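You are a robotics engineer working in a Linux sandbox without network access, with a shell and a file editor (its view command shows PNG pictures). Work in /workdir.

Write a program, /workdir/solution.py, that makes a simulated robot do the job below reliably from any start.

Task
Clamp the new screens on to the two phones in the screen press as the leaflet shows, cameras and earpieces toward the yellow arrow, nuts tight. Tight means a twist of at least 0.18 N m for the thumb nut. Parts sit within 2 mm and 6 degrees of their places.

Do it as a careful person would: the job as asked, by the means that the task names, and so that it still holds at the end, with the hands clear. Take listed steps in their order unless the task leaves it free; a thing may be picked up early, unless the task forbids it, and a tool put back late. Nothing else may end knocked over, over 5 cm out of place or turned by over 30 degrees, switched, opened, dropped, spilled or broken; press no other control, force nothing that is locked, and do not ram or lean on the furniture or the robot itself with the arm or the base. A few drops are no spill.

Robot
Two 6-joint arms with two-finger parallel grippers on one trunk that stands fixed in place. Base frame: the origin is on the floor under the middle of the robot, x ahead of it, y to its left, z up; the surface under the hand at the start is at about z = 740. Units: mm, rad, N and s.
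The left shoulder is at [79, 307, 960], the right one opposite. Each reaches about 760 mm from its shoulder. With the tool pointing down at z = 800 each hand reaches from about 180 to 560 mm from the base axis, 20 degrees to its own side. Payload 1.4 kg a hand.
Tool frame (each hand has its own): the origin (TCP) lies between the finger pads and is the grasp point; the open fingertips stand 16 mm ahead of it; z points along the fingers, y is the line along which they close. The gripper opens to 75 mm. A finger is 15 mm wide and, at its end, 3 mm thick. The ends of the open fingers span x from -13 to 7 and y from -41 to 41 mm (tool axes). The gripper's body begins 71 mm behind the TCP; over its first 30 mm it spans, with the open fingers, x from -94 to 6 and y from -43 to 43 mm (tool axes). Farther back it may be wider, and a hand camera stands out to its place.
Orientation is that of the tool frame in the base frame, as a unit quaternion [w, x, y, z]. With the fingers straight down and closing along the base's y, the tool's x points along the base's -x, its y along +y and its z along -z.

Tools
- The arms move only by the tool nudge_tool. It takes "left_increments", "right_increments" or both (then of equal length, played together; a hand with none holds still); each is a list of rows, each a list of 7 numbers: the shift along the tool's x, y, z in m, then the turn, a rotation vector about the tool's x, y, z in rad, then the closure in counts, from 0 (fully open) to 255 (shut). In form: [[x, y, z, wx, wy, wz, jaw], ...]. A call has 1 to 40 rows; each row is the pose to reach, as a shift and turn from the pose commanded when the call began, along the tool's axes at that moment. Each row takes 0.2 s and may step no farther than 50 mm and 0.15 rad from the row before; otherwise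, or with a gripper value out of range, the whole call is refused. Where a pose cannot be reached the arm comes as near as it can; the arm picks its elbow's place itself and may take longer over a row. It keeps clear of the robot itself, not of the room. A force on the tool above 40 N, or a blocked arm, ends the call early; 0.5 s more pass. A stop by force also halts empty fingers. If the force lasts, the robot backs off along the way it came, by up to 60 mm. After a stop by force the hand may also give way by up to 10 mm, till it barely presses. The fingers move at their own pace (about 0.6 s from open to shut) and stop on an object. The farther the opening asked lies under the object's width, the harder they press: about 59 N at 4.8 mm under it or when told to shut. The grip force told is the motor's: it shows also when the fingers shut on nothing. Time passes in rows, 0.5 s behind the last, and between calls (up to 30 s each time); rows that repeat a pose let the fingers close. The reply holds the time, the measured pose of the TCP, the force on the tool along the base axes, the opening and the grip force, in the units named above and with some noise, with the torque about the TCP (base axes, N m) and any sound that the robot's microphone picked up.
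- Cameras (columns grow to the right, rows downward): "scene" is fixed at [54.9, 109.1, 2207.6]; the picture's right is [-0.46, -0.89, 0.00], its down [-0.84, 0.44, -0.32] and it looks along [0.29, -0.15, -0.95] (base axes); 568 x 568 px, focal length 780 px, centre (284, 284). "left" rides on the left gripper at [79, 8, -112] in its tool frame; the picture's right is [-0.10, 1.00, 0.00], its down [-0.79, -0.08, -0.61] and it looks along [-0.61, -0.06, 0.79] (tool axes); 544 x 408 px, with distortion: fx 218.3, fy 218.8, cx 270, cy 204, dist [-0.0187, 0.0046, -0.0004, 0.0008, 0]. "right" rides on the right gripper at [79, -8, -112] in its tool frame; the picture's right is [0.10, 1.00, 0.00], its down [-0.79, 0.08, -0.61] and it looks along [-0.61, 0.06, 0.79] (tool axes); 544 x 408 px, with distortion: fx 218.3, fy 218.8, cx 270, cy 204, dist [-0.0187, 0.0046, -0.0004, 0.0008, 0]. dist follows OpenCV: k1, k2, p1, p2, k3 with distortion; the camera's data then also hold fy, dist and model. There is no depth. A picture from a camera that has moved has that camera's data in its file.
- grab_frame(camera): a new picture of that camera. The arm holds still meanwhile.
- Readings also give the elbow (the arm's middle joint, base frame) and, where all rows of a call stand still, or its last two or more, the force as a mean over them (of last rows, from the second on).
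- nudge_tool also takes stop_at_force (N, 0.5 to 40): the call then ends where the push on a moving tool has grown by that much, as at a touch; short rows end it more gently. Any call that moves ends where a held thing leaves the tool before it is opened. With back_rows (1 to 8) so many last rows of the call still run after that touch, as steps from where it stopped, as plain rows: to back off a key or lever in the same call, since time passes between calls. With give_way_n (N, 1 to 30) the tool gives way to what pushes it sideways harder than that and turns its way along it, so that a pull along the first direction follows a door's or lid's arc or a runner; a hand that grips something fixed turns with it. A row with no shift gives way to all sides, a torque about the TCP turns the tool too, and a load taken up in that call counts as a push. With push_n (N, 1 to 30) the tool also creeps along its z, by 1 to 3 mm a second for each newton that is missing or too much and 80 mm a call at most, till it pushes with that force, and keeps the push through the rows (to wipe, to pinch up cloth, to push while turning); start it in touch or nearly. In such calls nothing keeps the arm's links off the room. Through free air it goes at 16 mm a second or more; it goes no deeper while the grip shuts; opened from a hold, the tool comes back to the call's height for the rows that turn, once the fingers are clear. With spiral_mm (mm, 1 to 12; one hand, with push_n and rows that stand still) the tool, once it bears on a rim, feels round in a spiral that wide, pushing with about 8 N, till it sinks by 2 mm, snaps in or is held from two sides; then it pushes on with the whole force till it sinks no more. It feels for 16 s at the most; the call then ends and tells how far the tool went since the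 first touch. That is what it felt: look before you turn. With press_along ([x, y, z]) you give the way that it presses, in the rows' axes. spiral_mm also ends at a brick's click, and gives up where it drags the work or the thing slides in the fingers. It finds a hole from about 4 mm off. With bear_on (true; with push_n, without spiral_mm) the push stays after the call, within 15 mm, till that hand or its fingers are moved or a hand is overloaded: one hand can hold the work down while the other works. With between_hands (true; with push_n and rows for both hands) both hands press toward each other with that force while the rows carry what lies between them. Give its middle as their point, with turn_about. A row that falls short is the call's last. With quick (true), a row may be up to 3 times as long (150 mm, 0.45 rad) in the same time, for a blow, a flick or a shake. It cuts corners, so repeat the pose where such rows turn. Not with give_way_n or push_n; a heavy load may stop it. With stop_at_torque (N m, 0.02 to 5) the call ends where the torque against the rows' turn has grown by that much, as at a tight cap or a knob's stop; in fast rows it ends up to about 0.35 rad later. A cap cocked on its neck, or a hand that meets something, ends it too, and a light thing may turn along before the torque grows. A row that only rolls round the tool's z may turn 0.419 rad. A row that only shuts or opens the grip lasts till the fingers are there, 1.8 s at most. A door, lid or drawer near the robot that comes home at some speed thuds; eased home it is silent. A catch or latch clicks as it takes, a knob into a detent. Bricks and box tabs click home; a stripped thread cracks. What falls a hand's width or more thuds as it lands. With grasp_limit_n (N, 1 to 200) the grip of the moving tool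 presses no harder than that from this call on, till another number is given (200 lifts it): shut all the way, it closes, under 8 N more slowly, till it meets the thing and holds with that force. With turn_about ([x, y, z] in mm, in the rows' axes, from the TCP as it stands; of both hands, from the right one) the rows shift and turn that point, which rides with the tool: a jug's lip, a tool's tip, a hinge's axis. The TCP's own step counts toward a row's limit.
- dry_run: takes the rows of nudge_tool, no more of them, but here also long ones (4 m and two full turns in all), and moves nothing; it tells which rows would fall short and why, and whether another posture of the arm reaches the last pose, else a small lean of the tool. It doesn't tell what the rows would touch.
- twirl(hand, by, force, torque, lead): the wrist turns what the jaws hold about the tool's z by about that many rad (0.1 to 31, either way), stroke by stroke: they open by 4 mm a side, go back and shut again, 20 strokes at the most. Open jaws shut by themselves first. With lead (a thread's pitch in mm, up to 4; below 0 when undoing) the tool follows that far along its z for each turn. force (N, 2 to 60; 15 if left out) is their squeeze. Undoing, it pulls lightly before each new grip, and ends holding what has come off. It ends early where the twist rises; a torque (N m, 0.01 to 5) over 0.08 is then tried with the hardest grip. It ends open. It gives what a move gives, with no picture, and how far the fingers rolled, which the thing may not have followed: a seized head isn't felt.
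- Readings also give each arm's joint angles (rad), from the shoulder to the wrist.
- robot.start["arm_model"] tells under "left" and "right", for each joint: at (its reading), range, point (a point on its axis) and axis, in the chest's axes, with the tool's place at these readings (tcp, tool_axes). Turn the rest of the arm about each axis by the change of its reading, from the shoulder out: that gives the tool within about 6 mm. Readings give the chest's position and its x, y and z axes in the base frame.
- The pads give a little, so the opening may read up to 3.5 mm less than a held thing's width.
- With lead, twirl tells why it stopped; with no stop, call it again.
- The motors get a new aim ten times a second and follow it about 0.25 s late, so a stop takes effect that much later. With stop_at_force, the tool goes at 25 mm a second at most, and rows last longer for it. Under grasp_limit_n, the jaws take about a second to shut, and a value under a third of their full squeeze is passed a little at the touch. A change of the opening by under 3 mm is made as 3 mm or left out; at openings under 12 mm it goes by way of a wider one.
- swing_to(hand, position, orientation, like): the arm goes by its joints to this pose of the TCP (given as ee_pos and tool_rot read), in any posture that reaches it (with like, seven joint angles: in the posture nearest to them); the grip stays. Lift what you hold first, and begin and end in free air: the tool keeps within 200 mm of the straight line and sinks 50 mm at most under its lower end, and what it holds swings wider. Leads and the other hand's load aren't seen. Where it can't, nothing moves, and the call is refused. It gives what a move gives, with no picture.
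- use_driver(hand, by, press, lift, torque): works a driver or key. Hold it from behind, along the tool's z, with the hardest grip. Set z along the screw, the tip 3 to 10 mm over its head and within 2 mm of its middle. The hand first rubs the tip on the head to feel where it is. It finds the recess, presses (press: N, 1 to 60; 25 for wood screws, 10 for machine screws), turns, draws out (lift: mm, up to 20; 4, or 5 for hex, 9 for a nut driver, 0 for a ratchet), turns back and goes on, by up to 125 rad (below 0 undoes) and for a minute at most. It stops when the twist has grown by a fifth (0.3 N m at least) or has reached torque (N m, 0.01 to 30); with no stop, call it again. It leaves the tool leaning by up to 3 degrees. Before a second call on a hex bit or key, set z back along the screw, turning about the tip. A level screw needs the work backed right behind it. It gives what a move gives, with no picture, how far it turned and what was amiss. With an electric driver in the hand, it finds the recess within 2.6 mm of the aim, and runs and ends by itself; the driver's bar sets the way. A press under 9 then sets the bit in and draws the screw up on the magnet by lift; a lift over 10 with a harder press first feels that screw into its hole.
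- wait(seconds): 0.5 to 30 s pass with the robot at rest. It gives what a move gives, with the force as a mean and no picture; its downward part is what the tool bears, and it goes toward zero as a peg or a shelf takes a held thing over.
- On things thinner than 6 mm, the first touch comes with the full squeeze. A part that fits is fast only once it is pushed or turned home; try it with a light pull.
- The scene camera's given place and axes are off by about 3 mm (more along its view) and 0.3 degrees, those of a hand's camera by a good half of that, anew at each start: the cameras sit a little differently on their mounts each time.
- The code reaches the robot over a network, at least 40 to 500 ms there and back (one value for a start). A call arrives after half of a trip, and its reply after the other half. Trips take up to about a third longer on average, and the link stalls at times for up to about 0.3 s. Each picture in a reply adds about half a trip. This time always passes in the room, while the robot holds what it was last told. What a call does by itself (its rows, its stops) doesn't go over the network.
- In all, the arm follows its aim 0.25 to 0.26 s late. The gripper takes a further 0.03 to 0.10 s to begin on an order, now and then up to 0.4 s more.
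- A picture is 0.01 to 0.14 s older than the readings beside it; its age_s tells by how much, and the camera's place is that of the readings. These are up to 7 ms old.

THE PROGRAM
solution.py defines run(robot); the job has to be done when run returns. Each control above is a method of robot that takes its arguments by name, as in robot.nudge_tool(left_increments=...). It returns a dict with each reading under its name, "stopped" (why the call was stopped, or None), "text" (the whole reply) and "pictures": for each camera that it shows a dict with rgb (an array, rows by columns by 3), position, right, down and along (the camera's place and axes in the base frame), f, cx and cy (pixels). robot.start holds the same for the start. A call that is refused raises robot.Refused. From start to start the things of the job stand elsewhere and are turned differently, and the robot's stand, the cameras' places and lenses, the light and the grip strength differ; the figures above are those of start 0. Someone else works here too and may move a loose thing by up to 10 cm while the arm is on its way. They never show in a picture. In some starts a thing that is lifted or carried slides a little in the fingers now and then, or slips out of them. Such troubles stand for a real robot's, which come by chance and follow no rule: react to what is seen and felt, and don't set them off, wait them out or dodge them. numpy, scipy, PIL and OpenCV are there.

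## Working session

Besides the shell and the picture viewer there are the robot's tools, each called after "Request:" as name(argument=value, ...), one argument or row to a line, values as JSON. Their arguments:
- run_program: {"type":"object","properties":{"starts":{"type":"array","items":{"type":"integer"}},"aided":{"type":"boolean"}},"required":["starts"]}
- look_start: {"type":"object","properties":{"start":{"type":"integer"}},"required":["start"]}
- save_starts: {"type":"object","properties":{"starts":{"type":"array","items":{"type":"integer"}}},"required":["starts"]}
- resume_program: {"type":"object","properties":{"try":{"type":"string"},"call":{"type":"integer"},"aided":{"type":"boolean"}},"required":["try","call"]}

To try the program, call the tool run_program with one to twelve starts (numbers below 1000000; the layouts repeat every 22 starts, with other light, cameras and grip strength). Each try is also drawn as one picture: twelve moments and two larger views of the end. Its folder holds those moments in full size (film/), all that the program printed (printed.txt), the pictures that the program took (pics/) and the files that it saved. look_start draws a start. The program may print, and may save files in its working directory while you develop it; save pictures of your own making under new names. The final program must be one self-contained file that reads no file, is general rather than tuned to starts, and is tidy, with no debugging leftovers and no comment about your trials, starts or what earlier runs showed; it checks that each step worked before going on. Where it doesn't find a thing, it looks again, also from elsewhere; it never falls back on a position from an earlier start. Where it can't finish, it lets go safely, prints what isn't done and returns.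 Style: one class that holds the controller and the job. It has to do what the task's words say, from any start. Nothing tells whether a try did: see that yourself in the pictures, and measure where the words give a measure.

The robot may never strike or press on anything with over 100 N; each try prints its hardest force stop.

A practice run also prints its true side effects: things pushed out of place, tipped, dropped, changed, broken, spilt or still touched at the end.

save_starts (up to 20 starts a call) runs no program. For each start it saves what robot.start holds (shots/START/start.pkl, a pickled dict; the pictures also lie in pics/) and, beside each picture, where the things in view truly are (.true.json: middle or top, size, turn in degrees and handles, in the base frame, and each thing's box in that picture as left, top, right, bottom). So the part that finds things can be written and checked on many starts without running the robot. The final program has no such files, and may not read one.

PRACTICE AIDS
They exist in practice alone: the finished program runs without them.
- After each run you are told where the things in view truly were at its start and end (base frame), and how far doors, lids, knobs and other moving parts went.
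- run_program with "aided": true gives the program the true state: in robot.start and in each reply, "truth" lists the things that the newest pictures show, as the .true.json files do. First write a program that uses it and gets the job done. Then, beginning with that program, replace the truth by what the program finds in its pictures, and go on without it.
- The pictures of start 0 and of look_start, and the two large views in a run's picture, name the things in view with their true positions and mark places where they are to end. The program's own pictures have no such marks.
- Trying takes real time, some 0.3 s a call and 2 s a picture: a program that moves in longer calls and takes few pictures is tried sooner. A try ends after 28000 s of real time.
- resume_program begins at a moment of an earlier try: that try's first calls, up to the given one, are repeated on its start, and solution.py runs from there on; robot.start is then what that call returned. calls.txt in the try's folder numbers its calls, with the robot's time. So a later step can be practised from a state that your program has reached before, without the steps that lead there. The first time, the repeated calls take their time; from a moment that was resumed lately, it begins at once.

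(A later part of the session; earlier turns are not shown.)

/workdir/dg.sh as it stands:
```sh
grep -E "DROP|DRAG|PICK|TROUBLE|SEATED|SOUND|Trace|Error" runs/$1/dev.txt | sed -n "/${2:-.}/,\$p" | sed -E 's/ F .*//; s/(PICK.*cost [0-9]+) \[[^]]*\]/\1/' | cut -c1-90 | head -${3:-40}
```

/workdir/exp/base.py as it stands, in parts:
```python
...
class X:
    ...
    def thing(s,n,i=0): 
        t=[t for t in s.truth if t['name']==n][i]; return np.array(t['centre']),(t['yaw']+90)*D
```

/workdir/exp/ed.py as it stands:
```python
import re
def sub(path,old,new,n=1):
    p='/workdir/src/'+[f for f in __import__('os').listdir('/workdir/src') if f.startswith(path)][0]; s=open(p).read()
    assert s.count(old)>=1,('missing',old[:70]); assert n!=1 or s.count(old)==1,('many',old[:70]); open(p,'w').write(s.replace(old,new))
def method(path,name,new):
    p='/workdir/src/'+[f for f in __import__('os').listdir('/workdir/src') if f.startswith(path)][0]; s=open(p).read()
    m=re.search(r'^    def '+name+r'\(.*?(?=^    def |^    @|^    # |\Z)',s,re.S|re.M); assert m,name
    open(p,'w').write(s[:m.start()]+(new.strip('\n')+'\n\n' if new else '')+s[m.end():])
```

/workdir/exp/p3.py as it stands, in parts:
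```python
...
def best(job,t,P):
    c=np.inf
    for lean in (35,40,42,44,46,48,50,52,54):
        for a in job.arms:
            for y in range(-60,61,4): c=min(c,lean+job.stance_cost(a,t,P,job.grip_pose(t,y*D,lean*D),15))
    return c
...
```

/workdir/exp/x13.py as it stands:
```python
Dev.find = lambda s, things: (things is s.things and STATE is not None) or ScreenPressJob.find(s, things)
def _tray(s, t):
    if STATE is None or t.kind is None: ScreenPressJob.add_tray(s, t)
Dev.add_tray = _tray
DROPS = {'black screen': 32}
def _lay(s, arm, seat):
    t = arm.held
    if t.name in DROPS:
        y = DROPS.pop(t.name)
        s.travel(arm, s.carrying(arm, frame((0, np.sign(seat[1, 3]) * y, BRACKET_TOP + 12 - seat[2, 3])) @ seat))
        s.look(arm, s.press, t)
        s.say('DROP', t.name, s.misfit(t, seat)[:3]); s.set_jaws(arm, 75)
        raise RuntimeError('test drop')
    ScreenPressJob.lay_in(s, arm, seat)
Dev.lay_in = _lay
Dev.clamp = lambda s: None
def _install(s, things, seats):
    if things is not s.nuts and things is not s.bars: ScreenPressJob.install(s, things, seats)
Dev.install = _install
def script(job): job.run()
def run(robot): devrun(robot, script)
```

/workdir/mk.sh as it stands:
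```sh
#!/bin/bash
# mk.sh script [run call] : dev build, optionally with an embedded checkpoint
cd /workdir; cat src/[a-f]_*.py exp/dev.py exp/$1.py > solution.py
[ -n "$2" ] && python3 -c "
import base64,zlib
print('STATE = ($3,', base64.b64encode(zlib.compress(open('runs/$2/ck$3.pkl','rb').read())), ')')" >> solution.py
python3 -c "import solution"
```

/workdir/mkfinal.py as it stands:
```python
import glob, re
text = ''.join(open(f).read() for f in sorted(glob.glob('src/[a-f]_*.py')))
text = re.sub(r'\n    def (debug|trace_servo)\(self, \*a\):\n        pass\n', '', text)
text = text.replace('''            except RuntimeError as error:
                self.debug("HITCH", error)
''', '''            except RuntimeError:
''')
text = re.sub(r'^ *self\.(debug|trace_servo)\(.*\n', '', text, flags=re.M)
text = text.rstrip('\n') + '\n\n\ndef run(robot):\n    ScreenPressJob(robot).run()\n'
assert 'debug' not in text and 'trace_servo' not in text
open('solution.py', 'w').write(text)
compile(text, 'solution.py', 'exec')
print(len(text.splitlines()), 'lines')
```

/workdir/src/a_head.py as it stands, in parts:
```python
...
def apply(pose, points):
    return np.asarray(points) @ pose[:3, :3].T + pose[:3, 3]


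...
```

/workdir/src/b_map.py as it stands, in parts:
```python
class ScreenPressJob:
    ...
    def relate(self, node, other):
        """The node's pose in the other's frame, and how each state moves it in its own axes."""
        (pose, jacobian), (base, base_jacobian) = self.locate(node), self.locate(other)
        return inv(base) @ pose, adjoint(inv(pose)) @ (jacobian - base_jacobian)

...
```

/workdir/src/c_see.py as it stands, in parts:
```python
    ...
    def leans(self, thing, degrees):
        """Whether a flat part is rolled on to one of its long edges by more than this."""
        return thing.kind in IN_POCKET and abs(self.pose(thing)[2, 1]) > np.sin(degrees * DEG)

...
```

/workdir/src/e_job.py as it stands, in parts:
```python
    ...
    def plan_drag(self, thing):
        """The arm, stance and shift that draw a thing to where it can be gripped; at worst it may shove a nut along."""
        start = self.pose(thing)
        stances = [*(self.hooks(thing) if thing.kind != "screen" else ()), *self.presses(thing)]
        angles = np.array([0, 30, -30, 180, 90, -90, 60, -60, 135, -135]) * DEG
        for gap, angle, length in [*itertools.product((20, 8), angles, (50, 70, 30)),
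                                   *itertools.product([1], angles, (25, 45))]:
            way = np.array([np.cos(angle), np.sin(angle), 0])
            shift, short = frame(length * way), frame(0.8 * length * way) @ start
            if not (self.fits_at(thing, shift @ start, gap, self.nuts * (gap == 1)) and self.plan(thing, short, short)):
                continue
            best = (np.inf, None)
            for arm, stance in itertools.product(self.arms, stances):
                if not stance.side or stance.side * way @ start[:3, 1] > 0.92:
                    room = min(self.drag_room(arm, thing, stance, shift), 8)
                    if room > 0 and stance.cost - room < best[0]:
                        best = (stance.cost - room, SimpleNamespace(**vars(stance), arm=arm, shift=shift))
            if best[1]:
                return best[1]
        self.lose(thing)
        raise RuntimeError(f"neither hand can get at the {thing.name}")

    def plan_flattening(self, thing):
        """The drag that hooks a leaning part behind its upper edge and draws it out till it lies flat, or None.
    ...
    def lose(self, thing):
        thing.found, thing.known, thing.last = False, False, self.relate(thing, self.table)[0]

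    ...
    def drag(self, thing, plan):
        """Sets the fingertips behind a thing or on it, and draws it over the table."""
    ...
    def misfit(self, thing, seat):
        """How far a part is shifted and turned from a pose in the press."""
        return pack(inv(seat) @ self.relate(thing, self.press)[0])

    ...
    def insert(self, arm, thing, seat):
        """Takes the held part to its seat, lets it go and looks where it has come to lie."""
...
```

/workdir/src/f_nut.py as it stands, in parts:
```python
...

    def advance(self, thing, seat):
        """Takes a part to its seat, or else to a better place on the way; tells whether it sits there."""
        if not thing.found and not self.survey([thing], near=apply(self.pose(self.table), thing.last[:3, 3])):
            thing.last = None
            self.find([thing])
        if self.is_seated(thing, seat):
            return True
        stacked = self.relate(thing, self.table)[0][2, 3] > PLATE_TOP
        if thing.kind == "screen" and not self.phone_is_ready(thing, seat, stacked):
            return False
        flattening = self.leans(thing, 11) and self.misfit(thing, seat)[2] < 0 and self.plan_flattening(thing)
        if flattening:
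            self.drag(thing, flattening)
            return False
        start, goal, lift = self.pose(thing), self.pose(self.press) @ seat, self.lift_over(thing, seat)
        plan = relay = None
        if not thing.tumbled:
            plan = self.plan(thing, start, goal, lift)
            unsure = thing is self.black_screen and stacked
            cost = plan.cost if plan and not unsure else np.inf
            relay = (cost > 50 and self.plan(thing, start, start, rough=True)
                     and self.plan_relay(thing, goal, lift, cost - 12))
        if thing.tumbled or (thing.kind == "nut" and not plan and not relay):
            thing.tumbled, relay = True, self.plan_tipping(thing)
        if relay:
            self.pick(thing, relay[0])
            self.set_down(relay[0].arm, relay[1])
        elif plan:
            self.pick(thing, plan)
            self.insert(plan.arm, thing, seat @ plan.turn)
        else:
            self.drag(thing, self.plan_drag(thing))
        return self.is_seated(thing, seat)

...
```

View /workdir/v/a.png

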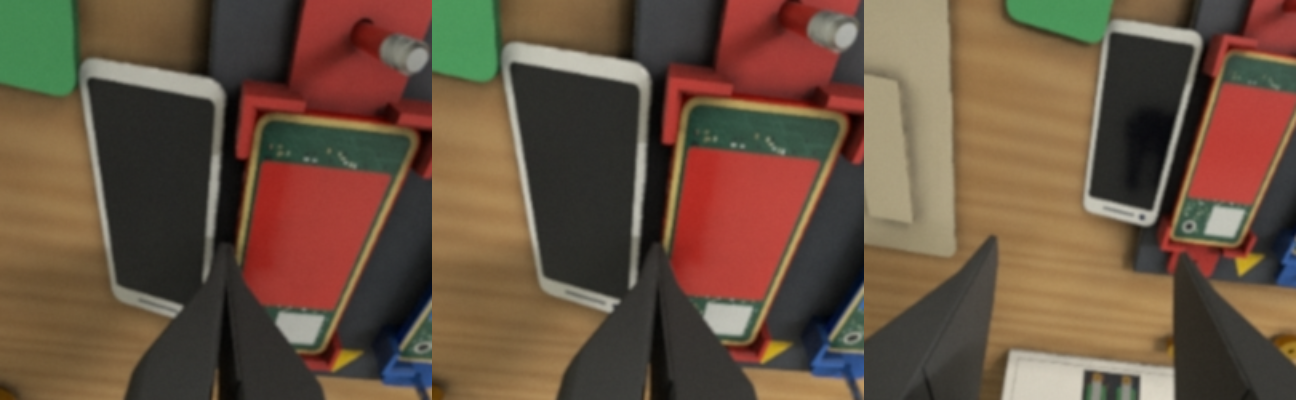

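```bash
cd /workdir && python3 - <<'E'
import sys; sys.path.insert(0,'exp')
from ed import *
sub('e','''                return best[1]
        self.lose(thing)
        raise RuntimeError(f"neither hand can get at the {thing.name}")
''','''                return best[1]
        return None
''')
sub('e','''"""The arm, stance and shift that draw a thing to where it can be gripped; at worst it may shove a nut along."""''','''"""The arm, stance and shift that draw a thing to where it can be gripped, or None.
        At worst it may shove a nut along."""''')
sub('f','''        flattening = self.leans(thing, 11) and self.misfit(thing, seat)[2] < 0 and self.plan_flattening(thing)
        if flattening:
            self.drag(thing, flattening)
            return False
''','''        if self.misfit(thing, seat)[2] < 3 and self.flatten(thing):
            return False
''')
sub('f','''            self.drag(thing, self.plan_drag(thing))
''','''            self.draw_out(thing)
''')
sub('f','''    def advance(self, thing, seat):''','''    def flatten(self, thing):
        """Draws a part that leans too much to be gripped off what it leans on; tells whether that was tried."""
        if self.leans(thing, 27):
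            plan = self.plan_flattening(thing)
        else:
            plan = self.leans(thing, 11 if thing.kind == "screen" else 18) and self.plan_drag(thing)
        if plan:
            self.drag(thing, plan)
        return bool(plan)

    def draw_out(self, thing):
        plan = self.plan_drag(thing)
        if plan is None:
            self.lose(thing)
            raise RuntimeError(f"neither hand can get at the {thing.name}")
        self.drag(thing, plan)

    def advance(self, thing, seat):''')
# only a part whose foot is down on the table or a mat is drawn out
sub('f','if self.misfit(thing, seat)[2] < 3 and self.flatten(thing):','if self.flatten(thing):')
sub('f','''        if self.leans(thing, 27):
''','''        if apply(self.relate(thing, self.table)[0], thing.corners)[:, 2].min() > 8:
            return False
        if self.leans(thing, 27):
''')
sub('f','"""Draws a part that leans too much to be gripped off what it leans on; tells whether that was tried."""','"""Draws a part down on to the table if it leans there too much to be gripped; tells whether that was tried."""')
E
sed -i "s/^DROPS = .*/DROPS = {'black screen': 27, 'white screen': 29}/" exp/x13.py; ./mk.sh x13 057_start165 107; awk '$1>236 && $1<262 {printf "%s:%s:%s ", $1,$2,substr($4,1,1)}' runs/056_start165/calls.txt
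```

```text
237:501.4:g 238:508.1:n 239:513.3:n 240:513.4:g 241:517.0:n 242:517.1:g 243:525.4:n 244:526.4:n 245:532.6:n 246:532.6:g 247:534.6:n 248:540.4:n 249:540.5:g 250:543.7:n 251:543.8:g 252:548.8:n 253:548.9:g 254:555.2:n 255:555.3:g 256:559.3:n 257:567.6:n 258:567.6:g 259:569.6:n 260:575.6:n 261:575.7:g 
```

Request:
resume_program(
  try="057_start165",
  call=107,
)

```text
start 165: the program ran to its end; ended at 799 s after 263 calls; force stops 0; side effects: none; picture: runs/060_start165/film.png
truly, at the start (base frame, mm): screen press middle [421.0, -76.0, 776.0], turned -92.0 degrees; blue phone mould middle [460.0, 66.0, 755.0], turned -95.0 degrees; screenless blue phone middle [325.0, 194.0, 759.0], turned -90.0 degrees; black phone screen middle [477.0, 193.0, 757.0], turned -90.0 degrees; pressure pad middle [270.0, 80.0, 748.0], turned -100.0 degrees; pressure bar middle [226.0, -77.0, 750.0], turned -6.0 degrees; red phone mould middle [489.0, -231.0, 755.0], turned -90.0 degrees; screenless red phone middle [290.0, -339.0, 759.0], turned -96.0 degrees; white phone screen middle [441.0, -355.0, 757.0], turned -96.0 degrees; pressure pad middle [305.0, -232.0, 748.0], turned -98.0 degrees; pressure bar middle [278.0, -72.0, 750.0], turned -2.0 degrees; thumb nut middle [607.0, 146.0, 753.0], turned -71.0 degrees; thumb nut middle [583.0, -322.0, 753.0], turned 83.0 degrees; thumb nut middle [597.0, 6.0, 753.0], turned 161.0 degrees; thumb nut middle [606.0, -104.0, 753.0], turned 166.0 degrees; beige parts mat middle [366.0, -347.0, 750.0], turned -96.0 degrees
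truly, at the end (base frame, mm): screen press middle [421.0, -76.0, 776.0], turned -92.0 degrees; blue phone mould middle [422.0, -31.0, 769.0], turned -92.0 degrees; screenless blue phone middle [422.0, -30.0, 770.0], turned -92.0 degrees; black phone screen middle [422.0, -31.0, 775.0], turned -92.0 degrees; pressure pad middle [422.0, -30.0, 780.0], turned -92.0 degrees; pressure bar middle [226.0, -77.0, 750.0], turned -6.0 degrees; red phone mould middle [419.0, -123.0, 769.0], turned -92.0 degrees; screenless red phone middle [420.0, -122.0, 770.0], turned -92.0 degrees; white phone screen middle [420.0, -123.0, 775.0], turned -92.0 degrees; pressure pad middle [419.0, -122.0, 780.0], turned -92.0 degrees; pressure bar middle [278.0, -72.0, 750.0], turned -2.0 degrees; thumb nut middle [607.0, 146.0, 753.0], turned -71.0 degrees; thumb nut middle [583.0, -322.0, 753.0], turned 83.0 degrees; thumb nut middle [597.0, 6.0, 753.0], turned 161.0 degrees; thumb nut middle [606.0, -104.0, 753.0], turned 166.0 degrees; beige parts mat middle [366.0, -347.0, 751.0], turned -96.0 degrees
Trying again: stopped in row 12 (left hand): the held thing left the tool; the commanded pose is now the measured one.
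Trying again: test drop.
Trying again: test drop.
Both screens are clamped on, and all four nuts are tight.
calls 263 real 484 cpu 60
```

```bash
cd /workdir && ./dg.sh 060_start165
```

```text
[0] DRAG blue phone [420.1  23.2 760.6] [ 16.  563.6] right 0 [  5.2  37.8 -42.4]
[14] DRAG blue phone [420.7  45.7 742.5] [43.3 25. ] left 5 [  0.  -0. -57.]
[30] PICK blue phone left lean 20 cost 16 at [460.1  64.  742.5]
[39] TROUBLE stopped in row 12 (left hand): the held thing left the tool; the commanded po
[45] PICK blue phone left lean 10 cost 26 at [427.4  55.4 742.6]
[98] SEATED blue phone [ 0.1 -0.  -0.1  0.1 -0.   0. ]
[98] PICK white screen right lean 5 cost 1 at [ 446.3 -354.5  753.7]
[111] DROP white screen [ -0.6 -30.1  16.8]
[112] TROUBLE test drop
[115] PICK white screen right lean 5 cost 5 at [ 421.4 -151.8  786.3]
[138] SEATED white screen [ 0.3 -0.  -0.  -0.   0.1 -0.1]
[138] PICK black screen left lean 10 cost 8 at [481.4 198.3 753.9]
[147] DROP black screen [ 0.5 25.9 16.8]
[148] TROUBLE test drop
[151] PICK black screen right lean 0 cost 7 at [426.9  -1.  776.9]
[189] PICK black screen right lean 0 cost 4 at [ 290.8 -338.5  753.9]
[217] SEATED black screen [-0.5 -0.5  0.4 -0.1 -0.2  0.1]
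[217] PICK pad right lean 5 cost 1 at [ 308.6 -230.3  743. ]
[238] SEATED pad [-0.3 -0.3 -0.1 -0.1  0.  -0.2]
[238] PICK pad right lean 0 cost 4 at [272.4  82.8 742.7]
[261] SEATED pad [ 0.3 -0.1 -0.3 -0.1  0.1  0.1]
```

```bash
cd /workdir && python3 mkfinal.py && wc -l solution.py && awk 'length>120' solution.py; python3 -m pyflakes solution.py 2>&1 | head; diff <(cat solution_056.py) solution.py | head -300
```

```text
1916 lines
1916 solution.py
python3.13: No module named pyflakes
23a24
> ON_POSTS, IN_POCKET = ("mould", "bar", "nut"), ("phone", "screen", "pad")
330c331
<                "nut": ((32, 8), (90, 12), (180, 1))}
---
>                "nut": ((32, 8), (90, 12), (180, 1)), **dict.fromkeys(IN_POCKET, ((32, 1), (-32, 1), (52, 1), (-52, 1)))}
798a800,803
>     def leans(self, thing, degrees):
>         """Whether a flat part is rolled on to one of its long edges by more than this."""
>         return thing.kind in IN_POCKET and abs(self.pose(thing)[2, 1]) > np.sin(degrees * DEG)
> 
800c805
<         """The same for a thing that leans, or lies on its side or its back."""
---
>         """Candidates for a thing that leans, or lies on its side or its back."""
826c831
<         for rests in [low + high] if thing.kind in self.TUMBLES else [low, high]:
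---
>         for rests in [low + high] if thing.kind in ON_POSTS else [low, high]:
860c865,867
<         if thing.kind in self.TUMBLES:
---
>         if self.leans(thing, 27) and (quality < 0.85 or self.fits_at(thing, self.pose(thing))):
>             return 0
>         if thing.kind in ON_POSTS:
883c890
<                     thing.tumbled = (thing.kind in self.TUMBLES
---
>                     thing.tumbled = (thing.kind in ON_POSTS
1374c1381,1382
<         """The arm, stance and shift that draw a thing to where it can be gripped; at worst it may shove a nut along."""
---
>         """The arm, stance and shift that draw a thing to where it can be gripped, or None.
>         At worst it may shove a nut along."""
1392,1393c1400,1422
<         self.lose(thing)
<         raise RuntimeError(f"neither hand can get at the {thing.name}")
---
>         return None
> 
>     def plan_flattening(self, thing):
>         """The drag that hooks a leaning part behind its upper edge and draws it out till it lies flat, or None.
>         At worst it may shove a light part along."""
>         start, ground = self.pose(thing), self.pose(self.table)[2, 3]
>         side, width = -np.sign(start[2, 1]), thing.size[1]
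>         foot = frame((*apply(start, (0, side * width / 2, 0))[:2], ground), (0, 0, heading(start)))
>         top = apply(inv(foot) @ start, (0, -side * width / 2, 0))
>         best = (np.inf, None)
>         for length, depth, arm, lean, yaw in itertools.product((55, 45, 35, 25), (5, 2, -1), self.arms,
>                                                                (5, -15, 25), (0, np.pi)):
>             flat = foot @ frame((0, side * (length - width / 2), 0))
>             tips = hand_pose(ORIGIN, yaw, lean * DEG) @ frame((-7 * np.sign(lean), 0, -16))
>             plan = SimpleNamespace(grip=inv(start) @ foot @ frame(top - (0, side * 6.5, depth)) @ tips,
>                                    end=frame((0, -side * (width / 2 + 3), 1)) @ tips,
>                                    opening=0, force=0, arm=arm, shift=flat @ inv(start))
>             room = min(self.drag_room(arm, thing, plan, plan.shift),
>                        self.clearance(raised(start @ plan.grip, -6), thing, 0), 3)
>             cost = abs(lean) / 10 - room - depth / 2 + (-length if self.fits_at(thing, flat, 1) else length) / 5
>             if room > 0 and cost < best[0] and self.fits_at(thing, flat, 10, self.pads + self.bars + self.nuts):
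>                 best = (cost, plan)
>         return best[1]
1500c1529
<             return plan.shift @ self.pose(thing) @ plan.end
---
>             return self.pose(self.table) @ place @ plan.end
1502c1531,1532
<         arm, way = plan.arm, plan.shift[:3, 3]
---
>         arm, place = plan.arm, inv(self.pose(self.table)) @ plan.shift @ self.pose(thing)
>         way = (place - self.relate(thing, self.table)[0])[:3, 3] * (1, 1, 0)
1520c1550
<         thing.last = plan.shift @ thing.last
---
>         thing.last = place
1718c1748
<         on_posts = thing.kind in ("mould", "bar", "nut")
---
>         on_posts = thing.kind in ON_POSTS
1771c1801
<         return POST_TOP + 8 - seat[2, 3] if thing.kind in ("mould", "bar", "nut") else 20
---
>         return POST_TOP + 8 - seat[2, 3] if thing.kind in ON_POSTS else 20
1786a1817,1835
>     def flatten(self, thing):
>         """Draws a part down on to the table if it leans there too much to be gripped; tells whether that was tried."""
>         if apply(self.relate(thing, self.table)[0], thing.corners)[:, 2].min() > 8:
>             return False
>         if self.leans(thing, 27):
>             plan = self.plan_flattening(thing)
>         else:
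>             plan = self.leans(thing, 11 if thing.kind == "screen" else 18) and self.plan_drag(thing)
>         if plan:
>             self.drag(thing, plan)
>         return bool(plan)
> 
>     def draw_out(self, thing):
>         plan = self.plan_drag(thing)
>         if plan is None:
>             self.lose(thing)
>             raise RuntimeError(f"neither hand can get at the {thing.name}")
>         self.drag(thing, plan)
> 
1796a1846,1847
>         if self.flatten(thing):
>             return False
1814c1865
<             self.drag(thing, self.plan_drag(thing))
---
>             self.draw_out(thing)
```

```bash
cd /workdir && grep -n "print(\|open(\|imwrite\|pickle\|truth\|TODO\|debug\|log(" solution.py; grep -n "^class \|^def \|^import\|^from" solution.py; python3 -c "import ast;ast.parse(open('solution.py').read())"; cp solution.py solution_061.py; rm -rf src_061; cp -r src src_061
```

```text
26:# Colours as limits on log(red / green), log(blue / green) and brightness.
288:    bounds[:, 2] = np.log(bounds[:, 2] + 2) / 4
495:        logs = np.log(smooth + 6)
496:        tints = np.dstack([logs[..., 0] - logs[..., 1], logs[..., 2] - logs[..., 1], np.log(smooth.mean(2) + 2) / 4])
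1161:            marks.append(np.log((sample(view.light, slot).mean() + 0.003)
1787:                print(f"Trying again: {error}.")
1903:            print("Both screens are clamped on, and all four nuts are tight.")
1905:            print(f"Giving up: {error}.")
1906:            print("Not in place:", ", ".join(thing.name for thing in self.things[1:] if not thing.done) or "nothing")
1907:            print("Nuts that are not tight:", sum(not nut.tight for nut in self.nuts))
1912:                print(f"While clearing the hands: {error}.")
8:import itertools
9:from functools import partial
10:from types import SimpleNamespace
12:import cv2
13:import numpy as np
14:from numpy.linalg import inv, norm, solve
15:from scipy.optimize import linear_sum_assignment
16:from scipy.spatial.transform import Rotation
43:def frame(shift=(0, 0, 0), turn=(0, 0, 0)):
50:def unpack(step):
54:def pack(pose):
58:def spin(angle):
62:def raised(pose, height):
66:def heading(pose):
70:def is_upright(pose):
74:def apply(pose, points):
78:def adjoint(pose):
86:def spread(x, y, z, roll, pitch, yaw):
97:def forward(shoulder, joints):
107:def inverse(shoulder, pose):
121:def hand_pose(point, yaw=0.0, lean=0.0):
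126:def closure(opening):
131:def box(x0, x1, y0, y1):
136:def rounded(half_x, half_y, radius):
142:def disc(x, y, radius, sides=12):
147:def prism(outline, bottom, top, colour=None, hole=False, noise=1.0):
160:def contours(piece, eye):
173:def mark(outline, height, colour, noise=1.0):
177:def holes(places, radius, height, colour):
181:def press_shape():
190:def mould_shape(colour):
199:def phone_shape(colour):
205:def screen_shape(colour):
210:def pad_shape():
214:def bar_shape():
218:def nut_shape():
234:def lattice(low, high, pitch):
254:def box_distance(points, low, high):
259:def eased(rows):
264:def blend(start, end, share):
269:def project(picture, points):
279:def sample(image, pixels, how=cv2.INTER_LINEAR):
286:def limits(colour):
292:def belongs(tints, bounds):
298:def contrast(inner, outer):
303:def fill(image, pixels, value):
307:def hull(pixels):
311:def select(edges, chosen):
315:class ScreenPressJob:
1915:def run(robot):
```

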